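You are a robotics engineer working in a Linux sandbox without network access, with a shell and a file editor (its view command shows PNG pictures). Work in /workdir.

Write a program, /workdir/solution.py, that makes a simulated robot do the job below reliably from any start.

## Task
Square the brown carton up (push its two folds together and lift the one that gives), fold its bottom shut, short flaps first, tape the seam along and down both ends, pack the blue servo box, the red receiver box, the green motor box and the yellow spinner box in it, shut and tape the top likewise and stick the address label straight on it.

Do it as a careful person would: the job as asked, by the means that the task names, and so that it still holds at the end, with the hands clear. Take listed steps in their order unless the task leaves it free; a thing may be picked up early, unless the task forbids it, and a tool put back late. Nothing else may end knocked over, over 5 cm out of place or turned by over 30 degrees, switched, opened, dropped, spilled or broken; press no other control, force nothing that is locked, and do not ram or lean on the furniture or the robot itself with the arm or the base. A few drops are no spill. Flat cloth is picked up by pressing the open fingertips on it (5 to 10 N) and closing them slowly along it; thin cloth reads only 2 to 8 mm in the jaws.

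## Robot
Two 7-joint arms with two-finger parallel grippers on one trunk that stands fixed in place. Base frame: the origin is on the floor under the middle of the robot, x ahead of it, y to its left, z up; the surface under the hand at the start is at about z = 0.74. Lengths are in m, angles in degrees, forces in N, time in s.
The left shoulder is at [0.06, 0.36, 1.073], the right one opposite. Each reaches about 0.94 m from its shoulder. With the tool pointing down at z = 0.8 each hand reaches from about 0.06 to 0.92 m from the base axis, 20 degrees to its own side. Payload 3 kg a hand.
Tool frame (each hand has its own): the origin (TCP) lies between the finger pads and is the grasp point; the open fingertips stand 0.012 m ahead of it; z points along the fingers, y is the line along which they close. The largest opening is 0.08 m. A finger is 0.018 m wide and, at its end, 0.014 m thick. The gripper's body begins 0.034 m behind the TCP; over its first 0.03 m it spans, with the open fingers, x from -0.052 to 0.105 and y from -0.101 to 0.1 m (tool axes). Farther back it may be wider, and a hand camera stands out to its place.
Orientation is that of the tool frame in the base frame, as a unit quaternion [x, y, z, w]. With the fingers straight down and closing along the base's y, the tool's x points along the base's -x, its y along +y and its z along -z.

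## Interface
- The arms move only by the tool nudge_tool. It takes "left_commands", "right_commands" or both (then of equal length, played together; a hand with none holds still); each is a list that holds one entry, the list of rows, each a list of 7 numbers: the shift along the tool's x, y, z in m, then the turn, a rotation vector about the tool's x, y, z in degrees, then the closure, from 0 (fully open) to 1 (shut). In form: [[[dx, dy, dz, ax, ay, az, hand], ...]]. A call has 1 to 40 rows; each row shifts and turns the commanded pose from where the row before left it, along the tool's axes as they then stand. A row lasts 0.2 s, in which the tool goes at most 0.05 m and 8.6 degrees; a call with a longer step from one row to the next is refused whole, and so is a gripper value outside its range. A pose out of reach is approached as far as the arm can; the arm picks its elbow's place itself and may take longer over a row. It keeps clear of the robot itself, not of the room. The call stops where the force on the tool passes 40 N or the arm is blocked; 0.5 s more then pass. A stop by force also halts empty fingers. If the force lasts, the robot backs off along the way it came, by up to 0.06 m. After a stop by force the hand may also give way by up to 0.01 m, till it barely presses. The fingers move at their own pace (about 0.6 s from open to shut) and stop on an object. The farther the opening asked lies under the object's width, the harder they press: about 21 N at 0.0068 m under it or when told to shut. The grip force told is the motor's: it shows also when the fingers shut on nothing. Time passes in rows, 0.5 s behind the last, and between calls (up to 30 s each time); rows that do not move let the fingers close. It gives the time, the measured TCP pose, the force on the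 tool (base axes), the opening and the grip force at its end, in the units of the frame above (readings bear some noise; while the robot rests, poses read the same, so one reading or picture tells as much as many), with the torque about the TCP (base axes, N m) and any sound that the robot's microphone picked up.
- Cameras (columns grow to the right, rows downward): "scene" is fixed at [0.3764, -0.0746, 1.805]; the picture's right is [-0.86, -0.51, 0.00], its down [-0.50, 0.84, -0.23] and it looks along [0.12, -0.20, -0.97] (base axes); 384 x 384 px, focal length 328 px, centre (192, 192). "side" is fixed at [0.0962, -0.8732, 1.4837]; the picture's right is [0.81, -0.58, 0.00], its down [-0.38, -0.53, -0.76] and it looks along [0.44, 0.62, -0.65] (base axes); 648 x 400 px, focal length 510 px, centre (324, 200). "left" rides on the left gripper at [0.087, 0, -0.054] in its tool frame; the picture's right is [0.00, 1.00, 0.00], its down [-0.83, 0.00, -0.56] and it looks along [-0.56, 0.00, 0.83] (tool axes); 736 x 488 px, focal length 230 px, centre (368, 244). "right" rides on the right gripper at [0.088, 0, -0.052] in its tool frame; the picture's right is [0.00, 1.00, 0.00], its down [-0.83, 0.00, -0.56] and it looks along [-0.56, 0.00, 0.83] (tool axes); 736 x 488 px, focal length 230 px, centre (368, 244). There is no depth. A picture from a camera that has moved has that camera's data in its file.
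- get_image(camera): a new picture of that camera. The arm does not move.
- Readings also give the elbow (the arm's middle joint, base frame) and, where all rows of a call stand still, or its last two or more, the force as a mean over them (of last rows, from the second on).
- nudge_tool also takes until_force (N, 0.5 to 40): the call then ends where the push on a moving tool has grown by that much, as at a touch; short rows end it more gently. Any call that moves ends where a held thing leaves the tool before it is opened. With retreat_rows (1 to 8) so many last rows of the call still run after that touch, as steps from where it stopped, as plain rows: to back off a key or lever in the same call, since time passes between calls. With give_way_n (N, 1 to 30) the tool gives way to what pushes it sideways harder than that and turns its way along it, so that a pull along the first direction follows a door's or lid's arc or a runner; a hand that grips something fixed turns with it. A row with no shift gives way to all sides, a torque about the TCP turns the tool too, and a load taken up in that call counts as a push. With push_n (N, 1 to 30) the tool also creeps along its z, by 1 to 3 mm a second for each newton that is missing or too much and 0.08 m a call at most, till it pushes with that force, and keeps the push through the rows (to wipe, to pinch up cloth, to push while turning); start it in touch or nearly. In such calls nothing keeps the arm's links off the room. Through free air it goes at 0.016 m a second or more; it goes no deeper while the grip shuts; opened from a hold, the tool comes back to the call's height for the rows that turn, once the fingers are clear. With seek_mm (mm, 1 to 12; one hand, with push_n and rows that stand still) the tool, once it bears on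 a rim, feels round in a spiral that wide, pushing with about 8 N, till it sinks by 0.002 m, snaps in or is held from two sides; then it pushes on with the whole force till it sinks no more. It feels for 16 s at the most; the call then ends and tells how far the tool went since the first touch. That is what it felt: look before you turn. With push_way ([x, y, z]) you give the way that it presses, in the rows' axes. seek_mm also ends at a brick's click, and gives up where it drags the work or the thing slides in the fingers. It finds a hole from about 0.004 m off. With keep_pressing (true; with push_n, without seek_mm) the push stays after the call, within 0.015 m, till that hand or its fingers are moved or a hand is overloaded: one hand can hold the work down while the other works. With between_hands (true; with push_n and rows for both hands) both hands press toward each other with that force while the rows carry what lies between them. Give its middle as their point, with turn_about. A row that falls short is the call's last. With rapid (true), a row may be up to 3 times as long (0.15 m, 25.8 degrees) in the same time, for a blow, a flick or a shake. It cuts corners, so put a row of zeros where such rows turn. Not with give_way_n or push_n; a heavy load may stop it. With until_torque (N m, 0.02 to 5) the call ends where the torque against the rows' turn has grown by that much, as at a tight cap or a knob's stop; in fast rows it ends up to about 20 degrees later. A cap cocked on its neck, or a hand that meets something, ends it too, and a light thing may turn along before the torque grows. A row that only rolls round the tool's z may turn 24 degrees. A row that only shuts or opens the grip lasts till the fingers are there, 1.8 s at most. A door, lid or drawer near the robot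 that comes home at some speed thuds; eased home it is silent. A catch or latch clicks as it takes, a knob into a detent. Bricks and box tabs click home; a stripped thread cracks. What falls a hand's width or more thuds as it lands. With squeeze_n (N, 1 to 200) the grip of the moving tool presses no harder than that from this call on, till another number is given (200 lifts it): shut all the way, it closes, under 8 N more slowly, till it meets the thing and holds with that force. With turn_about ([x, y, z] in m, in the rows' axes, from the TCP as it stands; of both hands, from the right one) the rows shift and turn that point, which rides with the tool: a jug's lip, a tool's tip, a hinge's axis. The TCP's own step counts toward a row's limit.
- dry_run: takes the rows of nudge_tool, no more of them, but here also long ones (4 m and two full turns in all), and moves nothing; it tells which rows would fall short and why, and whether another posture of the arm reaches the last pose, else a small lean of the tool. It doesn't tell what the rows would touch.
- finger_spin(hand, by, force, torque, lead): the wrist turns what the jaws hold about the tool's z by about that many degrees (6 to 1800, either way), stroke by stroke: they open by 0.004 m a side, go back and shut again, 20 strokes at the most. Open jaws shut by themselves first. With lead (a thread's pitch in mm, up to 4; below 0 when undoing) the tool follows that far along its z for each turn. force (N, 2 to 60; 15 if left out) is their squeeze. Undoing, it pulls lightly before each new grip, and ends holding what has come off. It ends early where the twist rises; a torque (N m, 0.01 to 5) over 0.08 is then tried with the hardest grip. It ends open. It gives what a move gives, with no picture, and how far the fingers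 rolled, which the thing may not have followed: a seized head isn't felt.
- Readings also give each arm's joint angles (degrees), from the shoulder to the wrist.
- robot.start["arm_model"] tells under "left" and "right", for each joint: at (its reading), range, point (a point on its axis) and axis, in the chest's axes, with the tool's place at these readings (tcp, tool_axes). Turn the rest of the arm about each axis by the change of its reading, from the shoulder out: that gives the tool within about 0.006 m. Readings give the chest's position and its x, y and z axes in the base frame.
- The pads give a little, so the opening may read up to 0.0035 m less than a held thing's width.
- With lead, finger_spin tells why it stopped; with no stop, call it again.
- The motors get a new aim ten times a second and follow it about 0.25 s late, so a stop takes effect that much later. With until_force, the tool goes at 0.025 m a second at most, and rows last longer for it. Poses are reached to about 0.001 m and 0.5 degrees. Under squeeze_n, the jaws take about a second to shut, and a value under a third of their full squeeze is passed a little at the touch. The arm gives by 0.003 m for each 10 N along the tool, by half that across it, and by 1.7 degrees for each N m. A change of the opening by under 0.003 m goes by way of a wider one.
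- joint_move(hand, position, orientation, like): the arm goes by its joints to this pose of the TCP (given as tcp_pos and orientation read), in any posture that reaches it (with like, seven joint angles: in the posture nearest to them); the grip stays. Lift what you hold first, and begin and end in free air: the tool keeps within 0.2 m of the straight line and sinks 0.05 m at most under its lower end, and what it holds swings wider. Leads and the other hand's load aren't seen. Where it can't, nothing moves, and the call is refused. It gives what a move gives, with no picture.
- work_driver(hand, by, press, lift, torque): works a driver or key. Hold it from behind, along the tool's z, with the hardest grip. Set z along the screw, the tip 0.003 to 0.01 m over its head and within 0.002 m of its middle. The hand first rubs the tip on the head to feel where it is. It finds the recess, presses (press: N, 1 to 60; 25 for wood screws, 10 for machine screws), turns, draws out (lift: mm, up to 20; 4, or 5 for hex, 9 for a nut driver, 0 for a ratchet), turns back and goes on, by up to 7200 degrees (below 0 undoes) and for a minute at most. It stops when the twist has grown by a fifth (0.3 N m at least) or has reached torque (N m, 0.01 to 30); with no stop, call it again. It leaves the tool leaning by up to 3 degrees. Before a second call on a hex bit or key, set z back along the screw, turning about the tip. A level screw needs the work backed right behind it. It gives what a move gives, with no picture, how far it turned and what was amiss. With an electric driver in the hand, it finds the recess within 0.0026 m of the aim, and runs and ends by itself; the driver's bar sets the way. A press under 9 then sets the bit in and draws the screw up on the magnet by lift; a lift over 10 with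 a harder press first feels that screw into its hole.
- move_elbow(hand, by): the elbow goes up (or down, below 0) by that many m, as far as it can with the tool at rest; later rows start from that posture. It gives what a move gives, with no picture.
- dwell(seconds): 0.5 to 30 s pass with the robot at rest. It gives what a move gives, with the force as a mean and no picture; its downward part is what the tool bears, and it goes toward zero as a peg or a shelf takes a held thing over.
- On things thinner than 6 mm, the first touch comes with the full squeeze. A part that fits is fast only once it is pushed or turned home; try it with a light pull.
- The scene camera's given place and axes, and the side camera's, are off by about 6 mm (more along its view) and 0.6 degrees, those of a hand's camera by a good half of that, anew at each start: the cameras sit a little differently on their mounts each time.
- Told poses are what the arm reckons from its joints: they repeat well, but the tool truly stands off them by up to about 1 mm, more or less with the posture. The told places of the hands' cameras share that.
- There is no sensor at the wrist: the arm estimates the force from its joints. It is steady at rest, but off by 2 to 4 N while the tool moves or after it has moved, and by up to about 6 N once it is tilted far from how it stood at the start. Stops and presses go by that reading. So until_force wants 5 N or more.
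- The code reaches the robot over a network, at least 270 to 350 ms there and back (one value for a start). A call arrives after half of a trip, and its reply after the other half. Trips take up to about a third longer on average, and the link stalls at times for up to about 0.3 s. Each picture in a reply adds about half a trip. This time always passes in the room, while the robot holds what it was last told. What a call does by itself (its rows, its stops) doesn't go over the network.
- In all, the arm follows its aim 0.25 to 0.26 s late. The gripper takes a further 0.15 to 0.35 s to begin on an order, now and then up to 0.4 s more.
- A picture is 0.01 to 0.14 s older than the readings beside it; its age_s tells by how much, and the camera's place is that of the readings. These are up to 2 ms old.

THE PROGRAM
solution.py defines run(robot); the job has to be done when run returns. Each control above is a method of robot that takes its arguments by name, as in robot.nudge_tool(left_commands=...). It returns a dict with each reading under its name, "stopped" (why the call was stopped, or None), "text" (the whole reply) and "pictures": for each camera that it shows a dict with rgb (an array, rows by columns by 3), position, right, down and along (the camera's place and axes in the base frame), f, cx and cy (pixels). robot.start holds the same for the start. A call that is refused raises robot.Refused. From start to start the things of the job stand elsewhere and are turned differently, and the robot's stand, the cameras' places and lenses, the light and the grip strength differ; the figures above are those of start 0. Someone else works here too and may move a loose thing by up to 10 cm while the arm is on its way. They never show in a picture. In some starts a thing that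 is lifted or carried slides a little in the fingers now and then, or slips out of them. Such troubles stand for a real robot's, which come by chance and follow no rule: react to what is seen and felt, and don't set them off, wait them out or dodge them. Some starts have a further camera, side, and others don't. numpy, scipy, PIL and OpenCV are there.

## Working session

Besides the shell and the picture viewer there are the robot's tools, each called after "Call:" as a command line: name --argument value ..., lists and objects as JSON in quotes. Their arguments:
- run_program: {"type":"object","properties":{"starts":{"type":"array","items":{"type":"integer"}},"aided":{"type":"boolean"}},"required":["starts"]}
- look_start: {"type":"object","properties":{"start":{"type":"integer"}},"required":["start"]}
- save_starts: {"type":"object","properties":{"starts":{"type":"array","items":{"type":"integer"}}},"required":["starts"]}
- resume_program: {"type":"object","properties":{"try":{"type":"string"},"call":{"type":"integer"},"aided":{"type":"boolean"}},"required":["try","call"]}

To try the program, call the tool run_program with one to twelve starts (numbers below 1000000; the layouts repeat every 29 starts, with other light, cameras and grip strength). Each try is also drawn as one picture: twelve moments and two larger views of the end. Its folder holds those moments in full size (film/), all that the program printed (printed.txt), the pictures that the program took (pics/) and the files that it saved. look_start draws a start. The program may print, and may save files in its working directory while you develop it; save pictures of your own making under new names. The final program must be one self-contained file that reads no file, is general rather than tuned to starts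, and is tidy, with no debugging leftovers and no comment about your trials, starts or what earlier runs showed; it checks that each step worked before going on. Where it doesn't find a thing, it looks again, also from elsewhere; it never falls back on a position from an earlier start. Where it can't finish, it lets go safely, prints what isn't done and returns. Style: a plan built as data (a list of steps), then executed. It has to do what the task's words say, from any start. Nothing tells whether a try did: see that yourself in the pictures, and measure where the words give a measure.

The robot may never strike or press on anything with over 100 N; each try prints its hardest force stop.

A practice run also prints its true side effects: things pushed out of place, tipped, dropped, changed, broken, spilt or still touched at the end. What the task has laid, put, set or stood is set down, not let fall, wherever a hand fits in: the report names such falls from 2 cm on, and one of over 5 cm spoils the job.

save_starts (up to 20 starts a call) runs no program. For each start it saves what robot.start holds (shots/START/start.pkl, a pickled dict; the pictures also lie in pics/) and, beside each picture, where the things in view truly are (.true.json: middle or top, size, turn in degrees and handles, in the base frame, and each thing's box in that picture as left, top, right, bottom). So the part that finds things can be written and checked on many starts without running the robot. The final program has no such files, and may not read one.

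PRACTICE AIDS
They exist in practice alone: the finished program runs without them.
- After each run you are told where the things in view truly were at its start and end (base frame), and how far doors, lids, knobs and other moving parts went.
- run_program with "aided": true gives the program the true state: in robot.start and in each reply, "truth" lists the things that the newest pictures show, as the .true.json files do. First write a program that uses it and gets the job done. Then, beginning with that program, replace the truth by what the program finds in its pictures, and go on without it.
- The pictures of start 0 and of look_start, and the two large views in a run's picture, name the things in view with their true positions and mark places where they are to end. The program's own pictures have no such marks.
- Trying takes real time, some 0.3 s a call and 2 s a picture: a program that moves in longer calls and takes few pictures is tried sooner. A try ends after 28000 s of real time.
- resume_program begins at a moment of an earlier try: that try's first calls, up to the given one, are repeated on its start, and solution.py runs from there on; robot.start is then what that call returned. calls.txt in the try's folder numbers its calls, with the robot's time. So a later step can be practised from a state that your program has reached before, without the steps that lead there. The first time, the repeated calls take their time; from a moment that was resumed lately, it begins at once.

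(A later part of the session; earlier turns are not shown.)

Call:
run_program --starts '[189,190,191,192,193,194,195,198,201,206]'

```text
start 189: the program ran to its end; ended at 1226 s after 458 calls; force stops 0; side effects: none; picture: runs/098_start189/film.png
truly, at the start (base frame, m): brown carton middle [0.533, -0.306, 0.742], turned -68.0 degrees; blue servo box middle [0.482, -0.072, 0.754], turned 104.0 degrees; brown carton inside top [0.492, -0.323, 0.818], turned -68.0 degrees; red receiver box middle [0.403, 0.028, 0.752], turned 22.0 degrees; green motor box middle [0.663, -0.072, 0.76], turned 156.0 degrees; yellow spinner box middle [0.57, -0.01, 0.758], turned 27.0 degrees; address label middle [0.771, -0.064, 0.815], turned -110.0 degrees; brown carton back bottom flap middle [0.508, -0.479, 0.751], turned to 0.0 degrees (shut 90.0, open 0.0); brown carton front bottom flap middle [0.451, -0.34, 0.742], turned to 0.0 degrees (shut 90.0, open 0.0); brown carton left bottom flap middle [0.443, -0.311, 0.748], turned to 0.0 degrees (shut 90.0, open 0.0); brown carton back wall middle [0.59, -0.445, 0.751], turned to 178.0 degrees (shut 90.0, open 0.0); brown carton left wall middle [0.522, -0.278, 0.748], turned to 2.0 degrees (shut 90.0, open 0.0); grey sock middle [0.705, 0.126, 0.771], its own corners (two of the hem, then the upper outer ends) [[0.659, 0.146, 0.743], [0.695, 0.106, 0.754], [0.713, 0.134, 0.741], [0.73, 0.181, 0.742]], the middle of its top edge [0.713, 0.139, 0.83], 22% lying open; grey sock middle [0.561, 0.13, 0.769], its own corners (two of the hem, then the upper outer ends) [[0.535, 0.095, 0.745], [0.59, 0.147, 0.749], [0.548, 0.166, 0.75], [0.593, 0.171, 0.75]], the middle of its top edge [0.559, 0.091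, 0.775], 21% lying open; label feeder middle [0.796, -0.073, 0.777], turned -110.0 degrees; brown carton back top flap middle [0.672, -0.411, 0.751], turned to 0.0 degrees (shut 90.0, open 0.0)
truly, at the end (base frame, m): brown carton middle [0.528, -0.238, 0.793], turned 1.0 degrees; blue servo box middle [0.525, -0.276, 0.758], turned 1.0 degrees; brown carton inside top [0.53, -0.315, 0.748], turned 1.0 degrees; red receiver box middle [0.526, -0.347, 0.755], turned 179.0 degrees; green motor box middle [0.525, -0.345, 0.787], turned 97.0 degrees; yellow spinner box middle [0.527, -0.286, 0.79], turned -178.0 degrees; address label middle [0.533, -0.278, 0.845], turned 89.0 degrees; red tape gun middle [0.574, -0.66, 0.769], turned -13.0 degrees; brown carton back top flap middle [0.524, -0.353, 0.843], turned to 90.0 degrees (shut 90.0, open 0.0); brown carton back wall middle [0.525, -0.392, 0.792], turned to 87.7 degrees (shut 90.0, open 0.0); yellow polishing cloth middle [0.383, 0.151, 0.763], its own corners [[0.462, 0.175, 0.743], [0.442, 0.101, 0.75], [0.401, 0.096, 0.741], [0.357, 0.234, 0.742]], 22% lying open; brown carton left top flap middle [0.458, -0.318, 0.839], turned to 91.1 degrees (shut 90.0, open 0.0); brown carton right top flap middle [0.595, -0.312, 0.839], turned to 90.0 degrees (shut 90.0, open 0.0); brown carton left wall middle [0.42, -0.317, 0.792], turned to 92.3 degrees (shut 90.0, open 0.0); brown carton front top flap middle [0.529, -0.276, 0.843], turned to 90.3 degrees (shut 90.0, open 0.0); red terry cloth middle [0.627, 0.304, 0.76], its own corners [[0.617, 0.329, 0.743], [0.731, 0.328, 0.743], [0.74, 0.3, 0.743], [0.544, 0.37, 0.743]], 26% lying open
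truly, parts that move: brown carton back bottom flap turns from 90 (shut) to 0 (open) degrees: 0 at the start, 0 to 90.3 on the way, 89.9 at the end; brown carton front bottom flap turns from 90 (shut) to 0 (open) degrees: 0 at the start, 0 to 90.3 on the way, 89.9 at the end; brown carton left bottom flap turns from 90 (shut) to 0 (open) degrees: 0 at the start, 0 to 149.9 on the way, 89.7 at the end; brown carton back wall turns from 90 (shut) to 0 (open) degrees: 178 at the start, 45 to 178 on the way, 87.7 at the end; brown carton left wall turns from 90 (shut) to 0 (open) degrees: 2 at the start, 2 to 135 on the way, 92.3 at the end; brown carton back top flap turns from 90 (shut) to 0 (open) degrees: 0 at the start, -122.3 to 90.4 on the way, 90 at the end; brown carton right bottom flap turns from 90 (shut) to 0 (open) degrees: -0 at the start, -0 to 153.6 on the way, 89.7 at the end; brown carton right wall turns from 90 (shut) to 0 (open) degrees: 2 at the start, 2 to 135 on the way, 92.3 at the end
While trying to bring the flat carton into reach: the flat carton didn't follow the fingers
The carton is packed, taped and labelled.

start 190: the program ran to its end; ended at 1122 s after 423 calls; force stops 0; side effects: none; picture: runs/098_start190/film.png
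truly, at the start (base frame, m): brown carton middle [0.668, -0.278, 0.742], turned -92.0 degrees; blue servo box middle [0.594, -0.107, 0.754], turned -112.0 degrees; brown carton inside top [0.623, -0.277, 0.818], turned -92.0 degrees; red receiver box middle [0.701, -0.016, 0.752], turned -179.0 degrees; green motor box middle [0.604, 0.002, 0.76], turned -54.0 degrees; yellow spinner box middle [0.504, -0.127, 0.758], turned 19.0 degrees; address label middle [0.8, -0.074, 0.815], turned -87.0 degrees; grey sock middle [0.661, 0.13, 0.769], its own corners (two of the hem, then the upper outer ends) [[0.635, 0.095, 0.745], [0.69, 0.147, 0.749], [0.648, 0.166, 0.75], [0.693, 0.171, 0.75]], the middle of its top edge [0.659, 0.091, 0.775], 21% lying open; yellow polishing cloth middle [0.483, 0.151, 0.763], its own corners [[0.562, 0.175, 0.743], [0.542, 0.101, 0.75], [0.501, 0.096, 0.741], [0.457, 0.234, 0.742]], 22% lying open; grey sock middle [0.805, 0.126, 0.771], its own corners (two of the hem, then the upper outer ends) [[0.759, 0.146, 0.743], [0.795, 0.106, 0.754], [0.813, 0.134, 0.741], [0.83, 0.181, 0.742]], the middle of its top edge [0.813, 0.139, 0.83], 22% lying open; brown carton back bottom flap middle [0.574, -0.426, 0.751], turned to 0.0 degrees (shut 90.0, open 0.0); brown carton right bottom flap middle [0.577, -0.456, 0.744], turned to -0.0 degrees (shut 90.0, open 0.0); label feeder middle [0.826, -0.072, 0.777], turned -87.0 degrees; brown carton back wall middle [0.663, -0.428, 0.751], turned to 178.0 degrees (shut 90.0, open 0.0); brown carton right wall middle [0.662, -0.459, 0.744], turned to 2.0 degrees (shut 90.0, open 0.0); red terry cloth middle [0.727, 0.304, 0.76], its own corners [[0.717, 0.329, 0.743], [0.831, 0.328, 0.743], [0.84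, 0.3, 0.743], [0.644, 0.37, 0.743]], 26% lying open
truly, at the end (base frame, m): brown carton middle [0.549, -0.235, 0.792], turned 5.0 degrees; blue servo box middle [0.55, -0.272, 0.758], turned 5.0 degrees; brown carton inside top [0.556, -0.311, 0.748], turned 5.0 degrees; red receiver box middle [0.555, -0.345, 0.759], turned 95.0 degrees; green motor box middle [0.553, -0.345, 0.791], turned 95.0 degrees; yellow spinner box middle [0.549, -0.275, 0.79], turned -88.0 degrees; address label middle [0.554, -0.277, 0.845], turned 94.0 degrees; brown carton back top flap middle [0.554, -0.35, 0.843], turned to 90.0 degrees (shut 90.0, open 0.0); brown carton left top flap middle [0.485, -0.32, 0.839], turned to 90.0 degrees (shut 90.0, open 0.0); brown carton back wall middle [0.557, -0.388, 0.792], turned to 87.7 degrees (shut 90.0, open 0.0); red tape gun middle [0.661, -0.625, 0.769], turned 8.0 degrees; yellow polishing cloth middle [0.483, 0.151, 0.763], its own corners [[0.562, 0.175, 0.743], [0.542, 0.101, 0.75], [0.501, 0.096, 0.741], [0.457, 0.234, 0.742]], 22% lying open; brown carton left wall middle [0.447, -0.322, 0.792], turned to 92.3 degrees (shut 90.0, open 0.0); brown carton front top flap middle [0.553, -0.273, 0.843], turned to 90.3 degrees (shut 90.0, open 0.0); brown carton right top flap middle [0.621, -0.303, 0.839], turned to 90.1 degrees (shut 90.0, open 0.0)
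truly, parts that move: brown carton back bottom flap turns from 90 (shut) to 0 (open) degrees: 0 at the start, 0 to 90.3 on the way, 90 at the end; brown carton right bottom flap turns from 90 (shut) to 0 (open) degrees: -0 at the start, -0 to 151 on the way, 89.7 at the end; brown carton back wall turns from 90 (shut) to 0 (open) degrees: 178 at the start, 45 to 178 on the way, 87.7 at the end; brown carton right wall turns from 90 (shut) to 0 (open) degrees: 2 at the start, 2 to 135 on the way, 92.3 at the end; brown carton right top flap turns from 90 (shut) to 0 (open) degrees: -0 at the start, -20.4 to 152.6 on the way, 90.1 at the end; brown carton back top flap turns from 90 (shut) to 0 (open) degrees: 0 at the start, -121.5 to 90.3 on the way, 90 at the end; brown carton left bottom flap turns from 90 (shut) to 0 (open) degrees: 0 at the start, 0 to 149.3 on the way, 89.7 at the end; brown carton left wall turns from 90 (shut) to 0 (open) degrees: 2 at the start, 2 to 135 on the way, 92.3 at the end
The carton is packed, taped and labelled.

start 191: the program ran to its end; ended at 1468 s after 582 calls; force stops 0; side effects: none; picture: runs/098_start191/film.png
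truly, at the start (base frame, m): brown carton middle [0.506, -0.364, 0.742], turned -63.0 degrees; blue servo box middle [0.44, -0.16, 0.754], turned 12.0 degrees; brown carton inside top [0.466, -0.384, 0.818], turned -63.0 degrees; red receiver box middle [0.433, -0.068, 0.752], turned -67.0 degrees; green motor box middle [0.617, -0.142, 0.76], turned 84.0 degrees; yellow spinner box middle [0.53, -0.077, 0.758], turned 177.0 degrees; address label middle [0.748, -0.167, 0.815], turned -78.0 degrees; grey sock middle [0.561, 0.08, 0.769], its own corners (two of the hem, then the upper outer ends) [[0.535, 0.045, 0.745], [0.59, 0.097, 0.749], [0.548, 0.116, 0.75], [0.593, 0.121, 0.75]], the middle of its top edge [0.559, 0.041, 0.775], 21% lying open; yellow polishing cloth middle [0.383, 0.101, 0.763], its own corners [[0.463, 0.125, 0.743], [0.442, 0.051, 0.75], [0.402, 0.046, 0.741], [0.357, 0.184, 0.742]], 22% lying open; brown carton left bottom flap middle [0.416, -0.375, 0.748], turned to 0.0 degrees (shut 90.0, open 0.0); brown carton front bottom flap middle [0.426, -0.404, 0.742], turned to 0.0 degrees (shut 90.0, open 0.0); brown carton back bottom flap middle [0.494, -0.538, 0.751], turned to 0.0 degrees (shut 90.0, open 0.0); brown carton left top flap middle [0.568, -0.299, 0.748], turned to 0.0 degrees (shut 90.0, open 0.0); grey sock middle [0.705, 0.076, 0.771], its own corners (two of the hem, then the upper outer ends) [[0.659, 0.096, 0.743], [0.695, 0.056, 0.754], [0.713, 0.084, 0.741], [0.73, 0.131, 0.742]], the middle of its top edge [0.713, 0.089, 0.83], 22% lying open; brown carton left wall middle [0.492, -0.337, 0.748], turned to 2.0 degrees (shut 90.0, open 0.0); brown carton back wall middle [0.573, -0.498, 0.751], turned to 178.0 degrees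 (shut 90.0, open 0.0)
truly, at the end (base frame, m): brown carton middle [0.566, -0.244, 0.793], turned 0.0 degrees; blue servo box middle [0.562, -0.286, 0.758], turned 0.0 degrees; brown carton inside top [0.565, -0.321, 0.748], turned 0.0 degrees; red receiver box middle [0.562, -0.352, 0.757], turned -91.0 degrees; green motor box middle [0.559, -0.35, 0.789], turned -1.0 degrees; yellow spinner box middle [0.563, -0.286, 0.79], turned 90.0 degrees; address label middle [0.569, -0.284, 0.845], turned 88.0 degrees; brown carton back top flap middle [0.559, -0.359, 0.843], turned to 89.9 degrees (shut 90.0, open 0.0); red tape gun middle [0.607, -0.691, 0.769], turned -1.0 degrees; brown carton back wall middle [0.559, -0.397, 0.792], turned to 87.7 degrees (shut 90.0, open 0.0); brown carton left top flap middle [0.493, -0.322, 0.839], turned to 89.9 degrees (shut 90.0, open 0.0); yellow polishing cloth middle [0.383, 0.101, 0.763], its own corners [[0.463, 0.125, 0.743], [0.442, 0.051, 0.75], [0.402, 0.046, 0.741], [0.357, 0.184, 0.742]], 22% lying open; brown carton left wall middle [0.455, -0.32, 0.792], turned to 92.3 degrees (shut 90.0, open 0.0); brown carton right top flap middle [0.631, -0.319, 0.839], turned to 89.9 degrees (shut 90.0, open 0.0); brown carton front top flap middle [0.565, -0.282, 0.843], turned to 90.2 degrees (shut 90.0, open 0.0); red terry cloth middle [0.627, 0.254, 0.76], its own corners [[0.617, 0.279, 0.743], [0.731, 0.278, 0.743], [0.74, 0.25, 0.743], [0.544, 0.32, 0.743]], 26% lying open
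truly, parts that move: brown carton left bottom flap turns from 90 (shut) to 0 (open) degrees: 0 at the start, 0 to 150.1 on the way, 89.7 at the end; brown carton front bottom flap turns from 90 (shut) to 0 (open) degrees: 0 at the start, 0 to 90.3 on the way, 89.9 at the end; brown carton back bottom flap turns from 90 (shut) to 0 (open) degrees: 0 at the start, 0 to 90.3 on the way, 89.9 at the end; brown carton left top flap turns from 90 (shut) to 0 (open) degrees: 0 at the start, -72.5 to 149.9 on the way, 89.9 at the end; brown carton left wall turns from 90 (shut) to 0 (open) degrees: 2 at the start, 2 to 135 on the way, 92.3 at the end; brown carton back wall turns from 90 (shut) to 0 (open) degrees: 178 at the start, 45 to 178 on the way, 87.7 at the end; brown carton back top flap turns from 90 (shut) to 0 (open) degrees: 0 at the start, -121.2 to 90.3 on the way, 89.9 at the end; brown carton front top flap turns from 90 (shut) to 0 (open) degrees: 0 at the start, -123.8 to 90.3 on the way, 90.2 at the end
While trying to bring the flat carton into reach: the flat carton didn't follow the fingers
While trying to pack the blue servo box: stopped in row 19 (right hand): the held thing left the tool; the commanded pose is now the measured one
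While trying to pack the blue servo box: stopped in row 22 (left hand): the held thing left the tool; the commanded pose is now the measured one
While trying to pack the green motor box: the green box isn't where it was
The carton is packed, taped and labelled.

start 192: the program ran to its end; ended at 1251 s after 482 calls; force stops 0; side effects: none; picture: runs/098_start192/film.png
truly, at the start (base frame, m): brown carton middle [0.523, -0.261, 0.742], turned -68.0 degrees; blue servo box middle [0.596, -0.025, 0.754], turned -173.0 degrees; brown carton inside top [0.481, -0.277, 0.818], turned -68.0 degrees; red receiver box middle [0.409, -0.006, 0.752], turned -89.0 degrees; green motor box middle [0.7, 0.024, 0.76], turned 16.0 degrees; yellow spinner box middle [0.493, -0.045, 0.758], turned -47.0 degrees; address label middle [0.752, -0.088, 0.815], turned -90.0 degrees; grey sock middle [0.561, 0.13, 0.769], its own corners (two of the hem, then the upper outer ends) [[0.535, 0.095, 0.745], [0.59, 0.147, 0.749], [0.548, 0.166, 0.75], [0.593, 0.171, 0.75]], the middle of its top edge [0.559, 0.091, 0.775], 21% lying open; grey sock middle [0.705, 0.126, 0.771], its own corners (two of the hem, then the upper outer ends) [[0.659, 0.146, 0.743], [0.695, 0.106, 0.754], [0.713, 0.134, 0.741], [0.73, 0.181, 0.742]], the middle of its top edge [0.713, 0.139, 0.83], 22% lying open; red terry cloth middle [0.627, 0.304, 0.76], its own corners [[0.617, 0.329, 0.743], [0.731, 0.328, 0.743], [0.74, 0.3, 0.743], [0.544, 0.37, 0.743]], 26% lying open; yellow polishing cloth middle [0.383, 0.151, 0.763], its own corners [[0.462, 0.175, 0.743], [0.442, 0.101, 0.75], [0.401, 0.096, 0.741], [0.357, 0.234, 0.742]], 22% lying open; brown carton front bottom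 flap middle [0.44, -0.293, 0.742], turned to 0.0 degrees (shut 90.0, open 0.0); brown carton left bottom flap middle [0.433, -0.264, 0.748], turned to 0.0 degrees (shut 90.0, open 0.0); brown carton back bottom flap middle [0.495, -0.433, 0.751], turned to 0.0 degrees (shut 90.0, open 0.0); brown carton right bottom flap middle [0.51, -0.459, 0.744], turned to -0.0 degrees (shut 90.0, open 0.0); brown carton left wall middle [0.512, -0.233, 0.748], turned to 2.0 degrees (shut 90.0, open 0.0)
truly, at the end (base frame, m): brown carton middle [0.551, -0.238, 0.792], turned 1.0 degrees; blue servo box middle [0.548, -0.282, 0.758], turned 1.0 degrees; brown carton inside top [0.552, -0.314, 0.748], turned 1.0 degrees; red receiver box middle [0.55, -0.346, 0.757], turned -90.0 degrees; green motor box middle [0.547, -0.348, 0.789], turned 1.0 degrees; yellow spinner box middle [0.548, -0.279, 0.79], turned -179.0 degrees; address label middle [0.552, -0.28, 0.845], turned 90.0 degrees; red tape gun middle [0.596, -0.643, 0.769], turned 0.0 degrees; brown carton back top flap middle [0.547, -0.353, 0.843], turned to 90.0 degrees (shut 90.0, open 0.0); yellow polishing cloth middle [0.383, 0.151, 0.763], its own corners [[0.462, 0.175, 0.743], [0.442, 0.101, 0.75], [0.401, 0.096, 0.741], [0.357, 0.234, 0.742]], 22% lying open; brown carton back wall middle [0.548, -0.391, 0.792], turned to 87.7 degrees (shut 90.0, open 0.0); brown carton left top flap middle [0.481, -0.317, 0.839], turned to 89.9 degrees (shut 90.0, open 0.0); brown carton left wall middle [0.443, -0.316, 0.792], turned to 92.3 degrees (shut 90.0, open 0.0); brown carton right top flap middle [0.618, -0.312, 0.839], turned to 89.9 degrees (shut 90.0, open 0.0); red terry cloth middle [0.627, 0.304, 0.76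], its own corners [[0.617, 0.329, 0.743], [0.731, 0.328, 0.743], [0.74, 0.3, 0.743], [0.544, 0.37, 0.743]], 26% lying open; brown carton front top flap middle [0.552, -0.276, 0.843], turned to 90.3 degrees (shut 90.0, open 0.0)
truly, parts that move: brown carton front bottom flap turns from 90 (shut) to 0 (open) degrees: 0 at the start, 0 to 90.3 on the way, 90 at the end; brown carton left bottom flap turns from 90 (shut) to 0 (open) degrees: 0 at the start, 0 to 149 on the way, 89.7 at the end; brown carton back bottom flap turns from 90 (shut) to 0 (open) degrees: 0 at the start, 0 to 90.3 on the way, 90 at the end; brown carton right bottom flap turns from 90 (shut) to 0 (open) degrees: -0 at the start, -0 to 151.5 on the way, 89.7 at the end; brown carton left wall turns from 90 (shut) to 0 (open) degrees: 2 at the start, 2 to 135 on the way, 92.3 at the end; brown carton back wall turns from 90 (shut) to 0 (open) degrees: 178 at the start, 45 to 178 on the way, 87.7 at the end; brown carton back top flap turns from 90 (shut) to 0 (open) degrees: 0 at the start, -120.4 to 90.3 on the way, 90 at the end; brown carton left top flap turns from 90 (shut) to 0 (open) degrees: 0 at the start, -76.5 to 150.7 on the way, 89.9 at the end
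While trying to bring the flat carton into reach: the flat carton didn't follow the fingers
While trying to pack the blue servo box: the blue box isn't where it was
The carton is packed, taped and labelled.

start 193: the program ran to its end; ended at 1105 s after 425 calls; force stops 0; side effects: none; picture: runs/098_start193/film.png
truly, at the start (base frame, m): brown carton middle [0.698, -0.278, 0.742], turned -100.0 degrees; blue servo box middle [0.699, -0.026, 0.754], turned -161.0 degrees; brown carton inside top [0.654, -0.27, 0.818], turned -100.0 degrees; red receiver box middle [0.524, -0.049, 0.752], turned 57.0 degrees; green motor box middle [0.794, -0.011, 0.76], turned -60.0 degrees; yellow spinner box middle [0.612, -0.065, 0.758], turned -83.0 degrees; address label middle [0.871, -0.133, 0.815], turned -92.0 degrees; yellow polishing cloth middle [0.483, 0.151, 0.763], its own corners [[0.563, 0.175, 0.743], [0.542, 0.101, 0.75], [0.502, 0.095, 0.741], [0.457, 0.234, 0.742]], 22% lying open; brown carton back bottom flap middle [0.585, -0.411, 0.751], turned to 0.0 degrees (shut 90.0, open 0.0); brown carton front bottom flap middle [0.611, -0.263, 0.742], turned to 0.0 degrees (shut 90.0, open 0.0); brown carton left bottom flap middle [0.62, -0.234, 0.748], turned to 0.0 degrees (shut 90.0, open 0.0); brown carton right bottom flap middle [0.584, -0.441, 0.744], turned to -0.0 degrees (shut 90.0, open 0.0); brown carton back wall middle [0.673, -0.426, 0.751], turned to 178.0 degrees (shut 90.0, open 0.0); brown carton left wall middle [0.703, -0.248, 0.748], turned to 2.0 degrees (shut 90.0, open 0.0); brown carton right wall middle [0.668, -0.456, 0.744], turned to 2.0 degrees (shut 90.0, open 0.0); grey sock middle [0.661, 0.13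, 0.769], its own corners (two of the hem, then the upper outer ends) [[0.635, 0.094, 0.745], [0.69, 0.146, 0.749], [0.648, 0.165, 0.75], [0.693, 0.171, 0.75]], the middle of its top edge [0.659, 0.091, 0.775], 21% lying open
truly, at the end (base frame, m): brown carton middle [0.551, -0.233, 0.793], turned 5.0 degrees; blue servo box middle [0.551, -0.274, 0.759], turned -85.0 degrees; brown carton inside top [0.558, -0.31, 0.748], turned 5.0 degrees; red receiver box middle [0.557, -0.349, 0.755], turned -175.0 degrees; green motor box middle [0.557, -0.343, 0.787], turned -177.0 degrees; yellow spinner box middle [0.551, -0.278, 0.791], turned 95.0 degrees; address label middle [0.555, -0.275, 0.845], turned 95.0 degrees; brown carton back top flap middle [0.555, -0.349, 0.843], turned to 90.0 degrees (shut 90.0, open 0.0); brown carton left top flap middle [0.487, -0.318, 0.839], turned to 89.9 degrees (shut 90.0, open 0.0); brown carton back wall middle [0.559, -0.387, 0.792], turned to 87.6 degrees (shut 90.0, open 0.0); red tape gun middle [0.656, -0.706, 0.769], turned 4.0 degrees; yellow polishing cloth middle [0.483, 0.151, 0.763], its own corners [[0.563, 0.175, 0.743], [0.542, 0.101, 0.75], [0.502, 0.095, 0.741], [0.457, 0.234, 0.742]], 22% lying open; brown carton left wall middle [0.448, -0.32, 0.792], turned to 92.4 degrees (shut 90.0, open 0.0); brown carton front top flap middle [0.554, -0.271, 0.843], turned to 90.2 degrees (shut 90.0, open 0.0); brown carton right top flap middle [0.623, -0.302, 0.839], turned to 89.9 degrees (shut 90.0, open 0.0)
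truly, parts that move: brown carton back bottom flap turns from 90 (shut) to 0 (open) degrees: 0 at the start, 0 to 90.3 on the way, 89.9 at the end; brown carton front bottom flap turns from 90 (shut) to 0 (open) degrees: 0 at the start, 0 to 90.3 on the way, 89.9 at the end; brown carton left bottom flap turns from 90 (shut) to 0 (open) degrees: 0 at the start, 0 to 150.4 on the way, 89.7 at the end; brown carton right bottom flap turns from 90 (shut) to 0 (open) degrees: -0 at the start, -0 to 151.8 on the way, 89.7 at the end; brown carton back wall turns from 90 (shut) to 0 (open) degrees: 178 at the start, 45 to 178 on the way, 87.6 at the end; brown carton left wall turns from 90 (shut) to 0 (open) degrees: 2 at the start, 2 to 135 on the way, 92.4 at the end; brown carton right wall turns from 90 (shut) to 0 (open) degrees: 2 at the start, 2 to 135 on the way, 92.4 at the end; brown carton right top flap turns from 90 (shut) to 0 (open) degrees: -0 at the start, -20.3 to 150.8 on the way, 89.9 at the end
The carton is packed, taped and labelled.

start 194: the program ran to its end; ended at 1069 s after 416 calls; force stops 0; side effects: none; picture: runs/098_start194/film.png
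truly, at the start (base frame, m): brown carton middle [0.545, -0.295, 0.742], turned -87.0 degrees; blue servo box middle [0.683, -0.099, 0.754], turned -169.0 degrees; brown carton inside top [0.5, -0.298, 0.818], turned -87.0 degrees; red receiver box middle [0.576, -0.142, 0.752], turned -155.0 degrees; green motor box middle [0.603, -0.037, 0.76], turned -35.0 degrees; yellow spinner box middle [0.721, 0.029, 0.758], turned -121.0 degrees; address label middle [0.793, -0.144, 0.815], turned -90.0 degrees; brown carton front bottom flap middle [0.456, -0.3, 0.742], turned to 0.0 degrees (shut 90.0, open 0.0); brown carton left bottom flap middle [0.458, -0.27, 0.748], turned to 0.0 degrees (shut 90.0, open 0.0); brown carton back bottom flap middle [0.464, -0.45, 0.751], turned to 0.0 degrees (shut 90.0, open 0.0); brown carton left wall middle [0.543, -0.265, 0.748], turned to 2.0 degrees (shut 90.0, open 0.0); yellow polishing cloth middle [0.433, 0.151, 0.763], its own corners [[0.512, 0.175, 0.743], [0.492, 0.101, 0.75], [0.451, 0.096, 0.741], [0.407, 0.234, 0.742]], 22% lying open; grey sock middle [0.611, 0.13, 0.769], its own corners (two of the hem, then the upper outer ends) [[0.585, 0.095, 0.745], [0.64, 0.147, 0.749], [0.598, 0.166, 0.75], [0.643, 0.171, 0.75]], the middle of its top edge [0.609, 0.091, 0.775], 21% lying open; brown carton back wall middle [0.553, -0.445, 0.751], turned to 178.0 degrees (shut 90.0, open 0.0); brown carton left top flap middle [0.628, -0.261, 0.748], turned to 0.0 degrees (shut 90.0, open 0.0); brown carton front top flap middle [0.633, -0.29, 0.742], turned to 0.0 degrees (shut 90.0, open 0.0)
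truly, at the end (base frame, m): brown carton middle [0.538, -0.226, 0.792], turned 5.0 degrees; blue servo box middle [0.539, -0.268, 0.758], turned -87.0 degrees; brown carton inside top [0.545, -0.302, 0.748], turned 5.0 degrees; red receiver box middle [0.543, -0.341, 0.755], turned -175.0 degrees; green motor box middle [0.543, -0.335, 0.787], turned 5.0 degrees; yellow spinner box middle [0.537, -0.268, 0.79], turned 95.0 degrees; address label middle [0.544, -0.265, 0.845], turned 94.0 degrees; brown carton back top flap middle [0.542, -0.341, 0.843], turned to 90.0 degrees (shut 90.0, open 0.0); red tape gun middle [0.636, -0.66, 0.769], turned 10.0 degrees; yellow polishing cloth middle [0.433, 0.151, 0.763], its own corners [[0.512, 0.175, 0.743], [0.492, 0.101, 0.75], [0.451, 0.096, 0.741], [0.407, 0.234, 0.742]], 22% lying open; brown carton back wall middle [0.545, -0.379, 0.792], turned to 87.6 degrees (shut 90.0, open 0.0); brown carton left top flap middle [0.473, -0.31, 0.839], turned to 90.0 degrees (shut 90.0, open 0.0); brown carton left wall middle [0.435, -0.311, 0.792], turned to 92.4 degrees (shut 90.0, open 0.0); brown carton right top flap middle [0.61, -0.295, 0.839], turned to 90.0 degrees (shut 90.0, open 0.0); brown carton front top flap middle [0.542, -0.264, 0.843], turned to 90.3 degrees (shut 90.0, open 0.0)
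truly, parts that move: brown carton front bottom flap turns from 90 (shut) to 0 (open) degrees: 0 at the start, -0.1 to 90.3 on the way, 90 at the end; brown carton left bottom flap turns from 90 (shut) to 0 (open) degrees: 0 at the start, 0 to 150.8 on the way, 89.7 at the end; brown carton back bottom flap turns from 90 (shut) to 0 (open) degrees: 0 at the start, 0 to 90.3 on the way, 90 at the end; brown carton left wall turns from 90 (shut) to 0 (open) degrees: 2 at the start, 2 to 135 on the way, 92.4 at the end; brown carton back wall turns from 90 (shut) to 0 (open) degrees: 178 at the start, 45 to 178 on the way, 87.6 at the end; brown carton left top flap turns from 90 (shut) to 0 (open) degrees: 0 at the start, -76.1 to 150.1 on the way, 90 at the end; brown carton front top flap turns from 90 (shut) to 0 (open) degrees: 0 at the start, -125.8 to 90.3 on the way, 90.3 at the end; brown carton back top flap turns from 90 (shut) to 0 (open) degrees: 0 at the start, -121.2 to 90.3 on the way, 90 at the end
The carton is packed, taped and labelled.

start 195: the program ran to its end; ended at 2398 s after 911 calls; force stops 1, the hardest at 40 N; side effects: none; picture: runs/098_start195/film.png
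truly, at the start (base frame, m): brown carton middle [0.497, -0.212, 0.742], turned -104.0 degrees; blue servo box middle [0.637, -0.096, 0.754], turned -17.0 degrees; brown carton inside top [0.453, -0.201, 0.818], turned -104.0 degrees; red receiver box middle [0.615, 0.005, 0.752], turned 126.0 degrees; green motor box middle [0.492, -0.033, 0.76], turned 83.0 degrees; yellow spinner box middle [0.771, 0.012, 0.758], turned -148.0 degrees; address label middle [0.756, -0.114, 0.815], turned -82.0 degrees; brown carton back wall middle [0.46, -0.357, 0.751], turned to 178.0 degrees (shut 90.0, open 0.0); brown carton back top flap middle [0.546, -0.379, 0.751], turned to 0.0 degrees (shut 90.0, open 0.0); brown carton right wall middle [0.452, -0.387, 0.744], turned to 2.0 degrees (shut 90.0, open 0.0); brown carton right top flap middle [0.535, -0.407, 0.744], turned to -0.0 degrees (shut 90.0, open 0.0); grey sock middle [0.561, 0.13, 0.769], its own corners (two of the hem, then the upper outer ends) [[0.535, 0.095, 0.745], [0.59, 0.147, 0.749], [0.548, 0.166, 0.75], [0.593, 0.171, 0.75]], the middle of its top edge [0.559, 0.091, 0.775], 21% lying open; brown carton back bottom flap middle [0.374, -0.335, 0.751], turned to 0.0 degrees (shut 90.0, open 0.0); brown carton right bottom flap middle [0.37, -0.366, 0.744], turned to -0.0 degrees (shut 90.0, open 0.0); brown carton front top flap middle [0.583, -0.234, 0.742], turned to 0.0 degrees (shut 90.0, open 0.0); yellow polishing cloth middle [0.383, 0.151, 0.763], its own corners [[0.462, 0.175, 0.743], [0.442, 0.101, 0.75], [0.401, 0.096, 0.741], [0.357, 0.234, 0.742]], 22% lying open
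truly, at the end (base frame, m): brown carton middle [0.528, -0.224, 0.792], turned 5.0 degrees; blue servo box middle [0.525, -0.266, 0.758], turned -175.0 degrees; brown carton inside top [0.535, -0.3, 0.748], turned 5.0 degrees; green motor box middle [0.535, -0.336, 0.791], turned 95.0 degrees; yellow spinner box middle [0.526, -0.267, 0.79], turned 5.0 degrees; address label middle [0.532, -0.261, 0.845], turned 96.0 degrees; brown carton back top flap middle [0.532, -0.339, 0.843], turned to 90.0 degrees (shut 90.0, open 0.0); yellow polishing cloth middle [0.382, 0.152, 0.763], its own corners [[0.46, 0.175, 0.742], [0.445, 0.107, 0.751], [0.402, 0.095, 0.741], [0.357, 0.234, 0.742]], 21% lying open; red tape gun middle [0.631, -0.669, 0.769], turned 12.0 degrees; brown carton back wall middle [0.535, -0.377, 0.792], turned to 87.7 degrees (shut 90.0, open 0.0); brown carton left top flap middle [0.463, -0.308, 0.839], turned to 90.0 degrees (shut 90.0, open 0.0); brown carton left wall middle [0.425, -0.31, 0.792], turned to 92.3 degrees (shut 90.0, open 0.0); red terry cloth middle [0.627, 0.304, 0.76], its own corners [[0.617, 0.329, 0.743], [0.731, 0.328, 0.743], [0.74, 0.3, 0.743], [0.544, 0.37, 0.743]], 26% lying open; brown carton right top flap middle [0.6, -0.293, 0.839], turned to 90.0 degrees (shut 90.0, open 0.0); brown carton front top flap middle [0.532, -0.262, 0.843], turned to 90.3 degrees (shut 90.0, open 0.0)
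truly, parts that move: brown carton back wall turns from 90 (shut) to 0 (open) degrees: 178 at the start, 45 to 178 on the way, 87.7 at the end; brown carton back top flap turns from 90 (shut) to 0 (open) degrees: 0 at the start, -121.6 to 90.3 on the way, 90 at the end; brown carton right wall turns from 90 (shut) to 0 (open) degrees: 2 at the start, 2 to 135 on the way, 92.3 at the end; brown carton right top flap turns from 90 (shut) to 0 (open) degrees: -0 at the start, -22.9 to 149.1 on the way, 90 at the end; brown carton back bottom flap turns from 90 (shut) to 0 (open) degrees: 0 at the start, 0 to 90.3 on the way, 90 at the end; brown carton right bottom flap turns from 90 (shut) to 0 (open) degrees: -0 at the start, -0 to 152 on the way, 89.7 at the end; brown carton front top flap turns from 90 (shut) to 0 (open) degrees: 0 at the start, -124 to 90.3 on the way, 90.3 at the end; brown carton left wall turns from 90 (shut) to 0 (open) degrees: 2 at the start, 2 to 135 on the way, 92.3 at the end
While trying to bring the flat carton into reach: stopped in row 5 (right hand): the force on the tool passed its limit at 40 N (the readings are from after the stop); the commanded pose is now the measured one
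While trying to square it up: the carton isn't square
While trying to square it up: the carton isn't square
While trying to find the things again: the green box isn't found
While trying to find the things again: the green box isn't found
While trying to pack the red receiver box: the red box isn't where it was
While trying to pack the red receiver box: the red box isn't where it was
While trying to pack the green motor box: the green box isn't where it was
While trying to pack the green motor box: the green box isn't where it was
While trying to pack the green motor box: the green box isn't where it was
While trying to pack the green motor box: the green box isn't where it was
While trying to pack the green motor box: the green box doesn't stand where it was put
The carton is packed, taped and labelled.

start 198: the program ran to its end; ended at 1181 s after 459 calls; force stops 0; side effects: none; picture: runs/098_start198/film.png
truly, at the start (base frame, m): brown carton middle [0.562, -0.268, 0.742], turned -59.0 degrees; blue servo box middle [0.418, -0.131, 0.754], turned 16.0 degrees; brown carton inside top [0.524, -0.291, 0.818], turned -59.0 degrees; red receiver box middle [0.423, -0.044, 0.752], turned -101.0 degrees; green motor box middle [0.565, -0.051, 0.76], turned -100.0 degrees; yellow spinner box middle [0.666, -0.053, 0.758], turned -101.0 degrees; address label middle [0.76, -0.143, 0.815], turned -88.0 degrees; grey sock middle [0.561, 0.13, 0.769], its own corners (two of the hem, then the upper outer ends) [[0.535, 0.094, 0.745], [0.59, 0.146, 0.749], [0.548, 0.165, 0.75], [0.593, 0.171, 0.75]], the middle of its top edge [0.559, 0.091, 0.775], 21% lying open; brown carton back bottom flap middle [0.564, -0.443, 0.751], turned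 to 0.0 degrees (shut 90.0, open 0.0); grey sock middle [0.705, 0.125, 0.771], its own corners (two of the hem, then the upper outer ends) [[0.659, 0.146, 0.743], [0.695, 0.106, 0.754], [0.713, 0.134, 0.741], [0.73, 0.18, 0.742]], the middle of its top edge [0.713, 0.138, 0.83], 22% lying open; yellow polishing cloth middle [0.383, 0.151, 0.763], its own corners [[0.463, 0.175, 0.743], [0.442, 0.101, 0.75], [0.402, 0.095, 0.741], [0.357, 0.234, 0.742]], 22% lying open; brown carton front bottom flap middle [0.486, -0.314, 0.742], turned to 0.0 degrees (shut 90.0, open 0.0); brown carton left bottom flap middle [0.474, -0.286, 0.748], turned to 0.0 degrees (shut 90.0, open 0.0); brown carton back wall middle [0.64, -0.397, 0.751], turned to 178.0 degrees (shut 90.0, open 0.0); brown carton left wall middle [0.547, -0.243, 0.748], turned to 2.0 degrees (shut 90.0, open 0.0); brown carton left top flap middle [0.62, -0.199, 0.748], turned to 0.0 degrees (shut 90.0, open 0.0)
truly, at the end (base frame, m): brown carton middle [0.529, -0.232, 0.792], turned 6.0 degrees; blue servo box middle [0.529, -0.273, 0.758], turned -175.0 degrees; brown carton inside top [0.537, -0.308, 0.748], turned 6.0 degrees; red receiver box middle [0.535, -0.341, 0.755], turned -174.0 degrees; green motor box middle [0.535, -0.344, 0.787], turned -84.0 degrees; yellow spinner box middle [0.53, -0.279, 0.79], turned 95.0 degrees; address label middle [0.534, -0.273, 0.845], turned 95.0 degrees; red tape gun middle [0.566, -0.693, 0.769], turned 2.0 degrees; brown carton back top flap middle [0.534, -0.347, 0.843], turned to 90.0 degrees (shut 90.0, open 0.0); yellow polishing cloth middle [0.383, 0.151, 0.763], its own corners [[0.463, 0.175, 0.743], [0.442, 0.101, 0.75], [0.402, 0.095, 0.741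], [0.357, 0.234, 0.742]], 22% lying open; brown carton back wall middle [0.538, -0.385, 0.792], turned to 87.7 degrees (shut 90.0, open 0.0); brown carton left top flap middle [0.465, -0.317, 0.839], turned to 89.9 degrees (shut 90.0, open 0.0); brown carton left wall middle [0.427, -0.319, 0.792], turned to 92.3 degrees (shut 90.0, open 0.0); brown carton right top flap middle [0.602, -0.3, 0.839], turned to 89.9 degrees (shut 90.0, open 0.0); red terry cloth middle [0.627, 0.303, 0.76], its own corners [[0.617, 0.329, 0.743], [0.731, 0.328, 0.743], [0.74, 0.3, 0.743], [0.545, 0.37, 0.743]], 26% lying open; brown carton front top flap middle [0.533, -0.27, 0.843], turned to 90.3 degrees (shut 90.0, open 0.0)
truly, parts that move: brown carton back bottom flap turns from 90 (shut) to 0 (open) degrees: 0 at the start, 0 to 90.3 on the way, 90 at the end; brown carton front bottom flap turns from 90 (shut) to 0 (open) degrees: 0 at the start, -0.3 to 90.3 on the way, 90 at the end; brown carton left bottom flap turns from 90 (shut) to 0 (open) degrees: 0 at the start, 0 to 149 on the way, 89.7 at the end; brown carton back wall turns from 90 (shut) to 0 (open) degrees: 178 at the start, 45 to 178 on the way, 87.7 at the end; brown carton left wall turns from 90 (shut) to 0 (open) degrees: 2 at the start, 2 to 135 on the way, 92.3 at the end; brown carton left top flap turns from 90 (shut) to 0 (open) degrees: 0 at the start, -78.4 to 151.9 on the way, 89.9 at the end; brown carton right bottom flap turns from 90 (shut) to 0 (open) degrees: -0 at the start, -0 to 151.2 on the way, 89.7 at the end; brown carton back top flap turns from 90 (shut) to 0 (open) degrees: 0 at the start, -121 to 90.3 on the way, 90 at the end
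While trying to bring the flat carton into reach: the flat carton didn't follow the fingers
The carton is packed, taped and labelled.

start 201: the program ran to its end; ended at 1245 s after 469 calls; force stops 0; side effects: none; picture: runs/098_start201/film.png
truly, at the start (base frame, m): brown carton middle [0.507, -0.287, 0.742], turned -83.0 degrees; blue servo box middle [0.55, -0.107, 0.754], turned 169.0 degrees; brown carton inside top [0.463, -0.292, 0.818], turned -83.0 degrees; red receiver box middle [0.779, 0.004, 0.752], turned 6.0 degrees; green motor box middle [0.655, -0.074, 0.76], turned -168.0 degrees; yellow spinner box middle [0.458, -0.037, 0.758], turned -170.0 degrees; address label middle [0.774, -0.12, 0.815], turned -97.0 degrees; grey sock middle [0.561, 0.13, 0.769], its own corners (two of the hem, then the upper outer ends) [[0.535, 0.094, 0.745], [0.59, 0.146, 0.749], [0.548, 0.165, 0.75], [0.593, 0.171, 0.75]], the middle of its top edge [0.559, 0.091, 0.775], 21% lying open; yellow polishing cloth middle [0.383, 0.151, 0.763], its own corners [[0.463, 0.175, 0.743], [0.442, 0.101, 0.75], [0.402, 0.095, 0.741], [0.357, 0.234, 0.742]], 22% lying open; grey sock middle [0.705, 0.125, 0.771], its own corners (two of the hem, then the upper outer ends) [[0.659, 0.146, 0.743], [0.695, 0.106, 0.754], [0.713, 0.134, 0.741], [0.73, 0.18, 0.742]], the middle of its top edge [0.713, 0.138, 0.83], 22% lying open; brown carton back bottom flap middle [0.436, -0.446, 0.751], turned to 0.0 degrees (shut 90.0, open 0.0); brown carton back wall middle [0.524, -0.436, 0.751], turned to 178.0 degrees (shut 90.0, open 0.0); red terry cloth middle [0.627, 0.303, 0.76], its own corners [[0.617, 0.329, 0.743], [0.731, 0.328, 0.743], [0.74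, 0.3, 0.743], [0.545, 0.37, 0.743]], 26% lying open; brown carton right bottom flap middle [0.443, -0.475, 0.744], turned to -0.0 degrees (shut 90.0, open 0.0); brown carton right wall middle [0.528, -0.466, 0.744], turned to 2.0 degrees (shut 90.0, open 0.0); brown carton back top flap middle [0.612, -0.425, 0.751], turned to 0.0 degrees (shut 90.0, open 0.0)
truly, at the end (base frame, m): brown carton middle [0.519, -0.247, 0.792], turned 0.0 degrees; blue servo box middle [0.514, -0.287, 0.758], turned -1.0 degrees; brown carton inside top [0.52, -0.323, 0.748], turned 0.0 degrees; red receiver box middle [0.515, -0.355, 0.755], turned 0.0 degrees; green motor box middle [0.516, -0.358, 0.787], turned 90.0 degrees; yellow spinner box middle [0.516, -0.288, 0.79], turned 0.0 degrees; address label middle [0.521, -0.289, 0.845], turned 90.0 degrees; red tape gun middle [0.571, -0.615, 0.769], turned -5.0 degrees; brown carton back top flap middle [0.514, -0.362, 0.843], turned to 90.0 degrees (shut 90.0, open 0.0); brown carton back wall middle [0.514, -0.4, 0.792], turned to 87.7 degrees (shut 90.0, open 0.0); yellow polishing cloth middle [0.383, 0.151, 0.763], its own corners [[0.463, 0.175, 0.743], [0.442, 0.101, 0.75], [0.402, 0.095, 0.741], [0.357, 0.234, 0.742]], 22% lying open; brown carton left top flap middle [0.448, -0.325, 0.839], turned to 90.0 degrees (shut 90.0, open 0.0); brown carton right top flap middle [0.585, -0.321, 0.839], turned to 90.2 degrees (shut 90.0, open 0.0); brown carton front top flap middle [0.52, -0.285, 0.843], turned to 90.3 degrees (shut 90.0, open 0.0); brown carton left wall middle [0.41, -0.324, 0.792], turned to 92.3 degrees (shut 90.0, open 0.0); red terry cloth middle [0.627, 0.303, 0.76], its own corners [[0.617, 0.329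, 0.743], [0.731, 0.328, 0.743], [0.74, 0.3, 0.743], [0.545, 0.37, 0.743]], 26% lying open
truly, parts that move: brown carton back bottom flap turns from 90 (shut) to 0 (open) degrees: 0 at the start, 0 to 90.3 on the way, 90 at the end; brown carton back wall turns from 90 (shut) to 0 (open) degrees: 178 at the start, 45 to 178 on the way, 87.7 at the end; brown carton right bottom flap turns from 90 (shut) to 0 (open) degrees: -0 at the start, -0 to 151.6 on the way, 89.7 at the end; brown carton right wall turns from 90 (shut) to 0 (open) degrees: 2 at the start, 2 to 135 on the way, 92.3 at the end; brown carton back top flap turns from 90 (shut) to 0 (open) degrees: 0 at the start, -122.1 to 90.3 on the way, 90 at the end; brown carton right top flap turns from 90 (shut) to 0 (open) degrees: -0 at the start, -24.1 to 152.8 on the way, 90.2 at the end; brown carton left bottom flap turns from 90 (shut) to 0 (open) degrees: 0 at the start, 0 to 150.1 on the way, 89.7 at the end; brown carton left wall turns from 90 (shut) to 0 (open) degrees: 2 at the start, 2 to 135 on the way, 92.3 at the end
While trying to make room: the yellow box isn't where it was
The carton is packed, taped and labelled.

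start 206: the program ran to its end; ended at 1181 s after 446 calls; force stops 0; side effects: none; picture: runs/098_start206/film.png
truly, at the start (base frame, m): brown carton middle [0.533, -0.408, 0.742], turned -81.0 degrees; blue servo box middle [0.564, -0.119, 0.754], turned -90.0 degrees; brown carton inside top [0.488, -0.416, 0.818], turned -81.0 degrees; red receiver box middle [0.469, -0.09, 0.752], turned -98.0 degrees; green motor box middle [0.561, -0.216, 0.76], turned -92.0 degrees; yellow spinner box middle [0.681, -0.257, 0.758], turned 176.0 degrees; address label middle [0.764, -0.154, 0.815], turned -104.0 degrees; grey sock middle [0.705, 0.026, 0.771], its own corners (two of the hem, then the upper outer ends) [[0.659, 0.046, 0.743], [0.695, 0.006, 0.754], [0.713, 0.034, 0.741], [0.73, 0.081, 0.742]], the middle of its top edge [0.713, 0.039, 0.83], 22% lying open; grey sock middle [0.561, 0.03, 0.769], its own corners (two of the hem, then the upper outer ends) [[0.535, -0.005, 0.745], [0.59, 0.047, 0.749], [0.548, 0.066, 0.75], [0.593, 0.071, 0.75]], the middle of its top edge [0.559, -0.009, 0.775], 21% lying open; brown carton front bottom flap middle [0.445, -0.423, 0.742], turned to 0.0 degrees (shut 90.0, open 0.0); brown carton left bottom flap middle [0.444, -0.392, 0.748], turned to 0.0 degrees (shut 90.0, open 0.0); brown carton back bottom flap middle [0.469, -0.571, 0.751], turned to 0.0 degrees (shut 90.0, open 0.0); brown carton left wall middle [0.528, -0.379, 0.748], turned to 2.0 degrees (shut 90.0, open 0.0); brown carton back wall middle [0.556, -0.556, 0.751], turned to 178.0 degrees (shut 90.0, open 0.0); label feeder middle [0.789, -0.16, 0.777], turned -104.0 degrees; brown carton left top flap middle [0.612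, -0.365, 0.748], turned to 0.0 degrees (shut 90.0, open 0.0)
truly, at the end (base frame, m): brown carton middle [0.52, -0.247, 0.792], turned 2.0 degrees; blue servo box middle [0.519, -0.291, 0.759], turned -88.0 degrees; brown carton inside top [0.522, -0.324, 0.748], turned 2.0 degrees; red receiver box middle [0.52, -0.356, 0.757], turned -89.0 degrees; green motor box middle [0.514, -0.357, 0.789], turned 1.0 degrees; yellow spinner box middle [0.52, -0.294, 0.791], turned 1.0 degrees; address label middle [0.521, -0.29, 0.845], turned 91.0 degrees; brown carton back top flap middle [0.517, -0.362, 0.843], turned to 90.0 degrees (shut 90.0, open 0.0); brown carton back wall middle [0.518, -0.401, 0.792], turned to 87.6 degrees (shut 90.0, open 0.0); brown carton left top flap middle [0.451, -0.327, 0.839], turned to 90.0 degrees (shut 90.0, open 0.0); red tape gun middle [0.584, -0.8, 0.769], turned -11.0 degrees; brown carton right top flap middle [0.588, -0.32, 0.839], turned to 90.0 degrees (shut 90.0, open 0.0); brown carton left wall middle [0.412, -0.327, 0.792], turned to 92.4 degrees (shut 90.0, open 0.0); brown carton front top flap middle [0.521, -0.285, 0.843], turned to 90.3 degrees (shut 90.0, open 0.0); brown carton back bottom flap middle [0.517, -0.362, 0.742], turned to 90.0 degrees (shut 90.0, open 0.0)
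truly, parts that move: brown carton front bottom flap turns from 90 (shut) to 0 (open) degrees: 0 at the start, -0.1 to 90.3 on the way, 90 at the end; brown carton left bottom flap turns from 90 (shut) to 0 (open) degrees: 0 at the start, 0 to 151.4 on the way, 89.7 at the end; brown carton back bottom flap turns from 90 (shut) to 0 (open) degrees: 0 at the start, 0 to 90.3 on the way, 90 at the end; brown carton left wall turns from 90 (shut) to 0 (open) degrees: 2 at the start, 2 to 135 on the way, 92.4 at the end; brown carton back wall turns from 90 (shut) to 0 (open) degrees: 178 at the start, 45 to 178 on the way, 87.6 at the end; brown carton left top flap turns from 90 (shut) to 0 (open) degrees: 0 at the start, -72.9 to 151.5 on the way, 90 at the end; brown carton back top flap turns from 90 (shut) to 0 (open) degrees: 0 at the start, -122.1 to 90.3 on the way, 90 at the end; brown carton front top flap turns from 90 (shut) to 0 (open) degrees: 0 at the start, -123.6 to 90.3 on the way, 90.3 at the end
The carton is packed, taped and labelled.
```

```bash
cd /workdir/runs/098_start195; ls; ls pics | wc -l; head -c 3000 calls.txt; grep -n -iE "stop|heard" calls.txt | head -20
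```

```text
calls.txt
film
film.png
pics
printed.txt
solution.py
684
1 3.2 s nudge_tool
2 3.5 s get_image
3 4.0 s get_image
4 7.3 s nudge_tool
5 7.7 s get_image
6 8.2 s get_image
7 11.6 s nudge_tool
8 11.9 s get_image
9 12.3 s get_image
10 15.8 s nudge_tool
11 16.1 s get_image
12 16.6 s get_image
13 41.0 s nudge_tool
14 41.4 s get_image
15 42.8 s nudge_tool
16 43.2 s get_image
17 45.4 s nudge_tool
18 47.4 s nudge_tool
19 48.8 s nudge_tool
20 52.4 s nudge_tool
21 53.5 s nudge_tool
22 55.8 s nudge_tool
23 57.6 s nudge_tool
24 59.3 s nudge_tool
25 59.6 s get_image
26 66.1 s nudge_tool
27 67.3 s joint_move
28 72.8 s nudge_tool
29 73.1 s get_image
30 74.6 s nudge_tool
31 74.9 s get_image
32 77.1 s nudge_tool
33 79.0 s nudge_tool
34 80.5 s nudge_tool
35 84.3 s nudge_tool
36 85.3 s nudge_tool
37 87.6 s nudge_tool
38 89.1 s nudge_tool
39 90.8 s nudge_tool
40 91.0 s get_image
41 96.5 s nudge_tool
42 96.8 s get_image
43 97.2 s get_image
44 103.5 s nudge_tool
45 103.8 s get_image
46 105.3 s nudge_tool
47 107.1 s nudge_tool
48 109.1 s nudge_tool
49 111.7 s nudge_tool
50 113.3 s nudge_tool
51 115.0 s nudge_tool
52 118.2 s nudge_tool
53 120.5 s joint_move
54 124.4 s nudge_tool
55 126.9 s joint_move
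56 132.2 s nudge_tool
57 132.5 s get_image
58 132.9 s get_image
59 138.5 s nudge_tool
60 138.8 s get_image
61 139.3 s get_image
62 142.7 s nudge_tool
63 143.0 s get_image
64 143.5 s get_image
65 146.9 s nudge_tool
66 147.2 s get_image
67 147.6 s get_image
68 151.2 s nudge_tool
69 151.5 s get_image
70 152.0 s get_image
71 164.7 s nudge_tool
72 165.1 s get_image
73 165.6 s get_image
74 171.2 s nudge_tool
75 171.5 s get_image
76 172.9 s nudge_tool
77 174.8 s nudge_tool
78 178.3 s nudge_tool
79 179.8 s nudge_tool
80 185.2 s nudge_tool
81 185.5 s get_image
82 186.0 s get_image
83 198.7 s nudge_tool
84 199.0 s get_image
85 199.5 s get_image
86 201.7 s nudge_tool
87 204.3 s nudge_tool
88 207.4 s nudge_tool
89 211.2 s nudge_tool
90 216.1 s nudge_tool
91 219.9 s dwell
92 223.7 s nudge_tool
93 229.3 s nudge_tool
94 229.6 s get_image
95 230.1 s get_image
96 236.4 s nudge_tool
97 236.7 s get_image
98 237.2 s get_image
99 239.3 s nudge_tool
100 242.0 s nudge_tool
101 248.6 s nudge_tool
102 250.4 s nudge_tool
103 254.0 s nudge_tool
104 259.7 s nudge_tool
105 263.5 s dwell
106 268.5 s nudge_tool
107 274.5 s nudge_tool
108 274.9 s get_image
109 275.4 s get_image
110 277.5 s nudge_tool
111 279.2 s nudge_tool
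112 280.8 s nudge_tool
113 286.1 s nudge_tool
114 287.6 s joint_move
115 292.8 s nudge_tool
116 294.4 s joint_move
117 299.6 s nudge_tool
118 299.9 s get_image
119 300.5 s get_image
120 305.9 s nudge_tool
121 306.2 s get_image
122 306.8 s get_image
123 310.2 s nudge_tool
124 310.5 s get_image
125 311.0 s get_image
126 314.4 s nudge_tool
127 314.7 s get_image
128 315.2 s get_image
129 318.7 s nudge_tool
130 319.0 s get_image
131 319.5 s get_image
132 324.7 s nudge_tool
133 325.0 s get_image
134 325.5 s get_image
135 331.6 s nudge_tool
136 331.9 s get_image
137 332.4 s get_image
138 334.5 s nudge_tool
139 337.2 s nudge_tool
140 343.2 s nudge_tool
1
```

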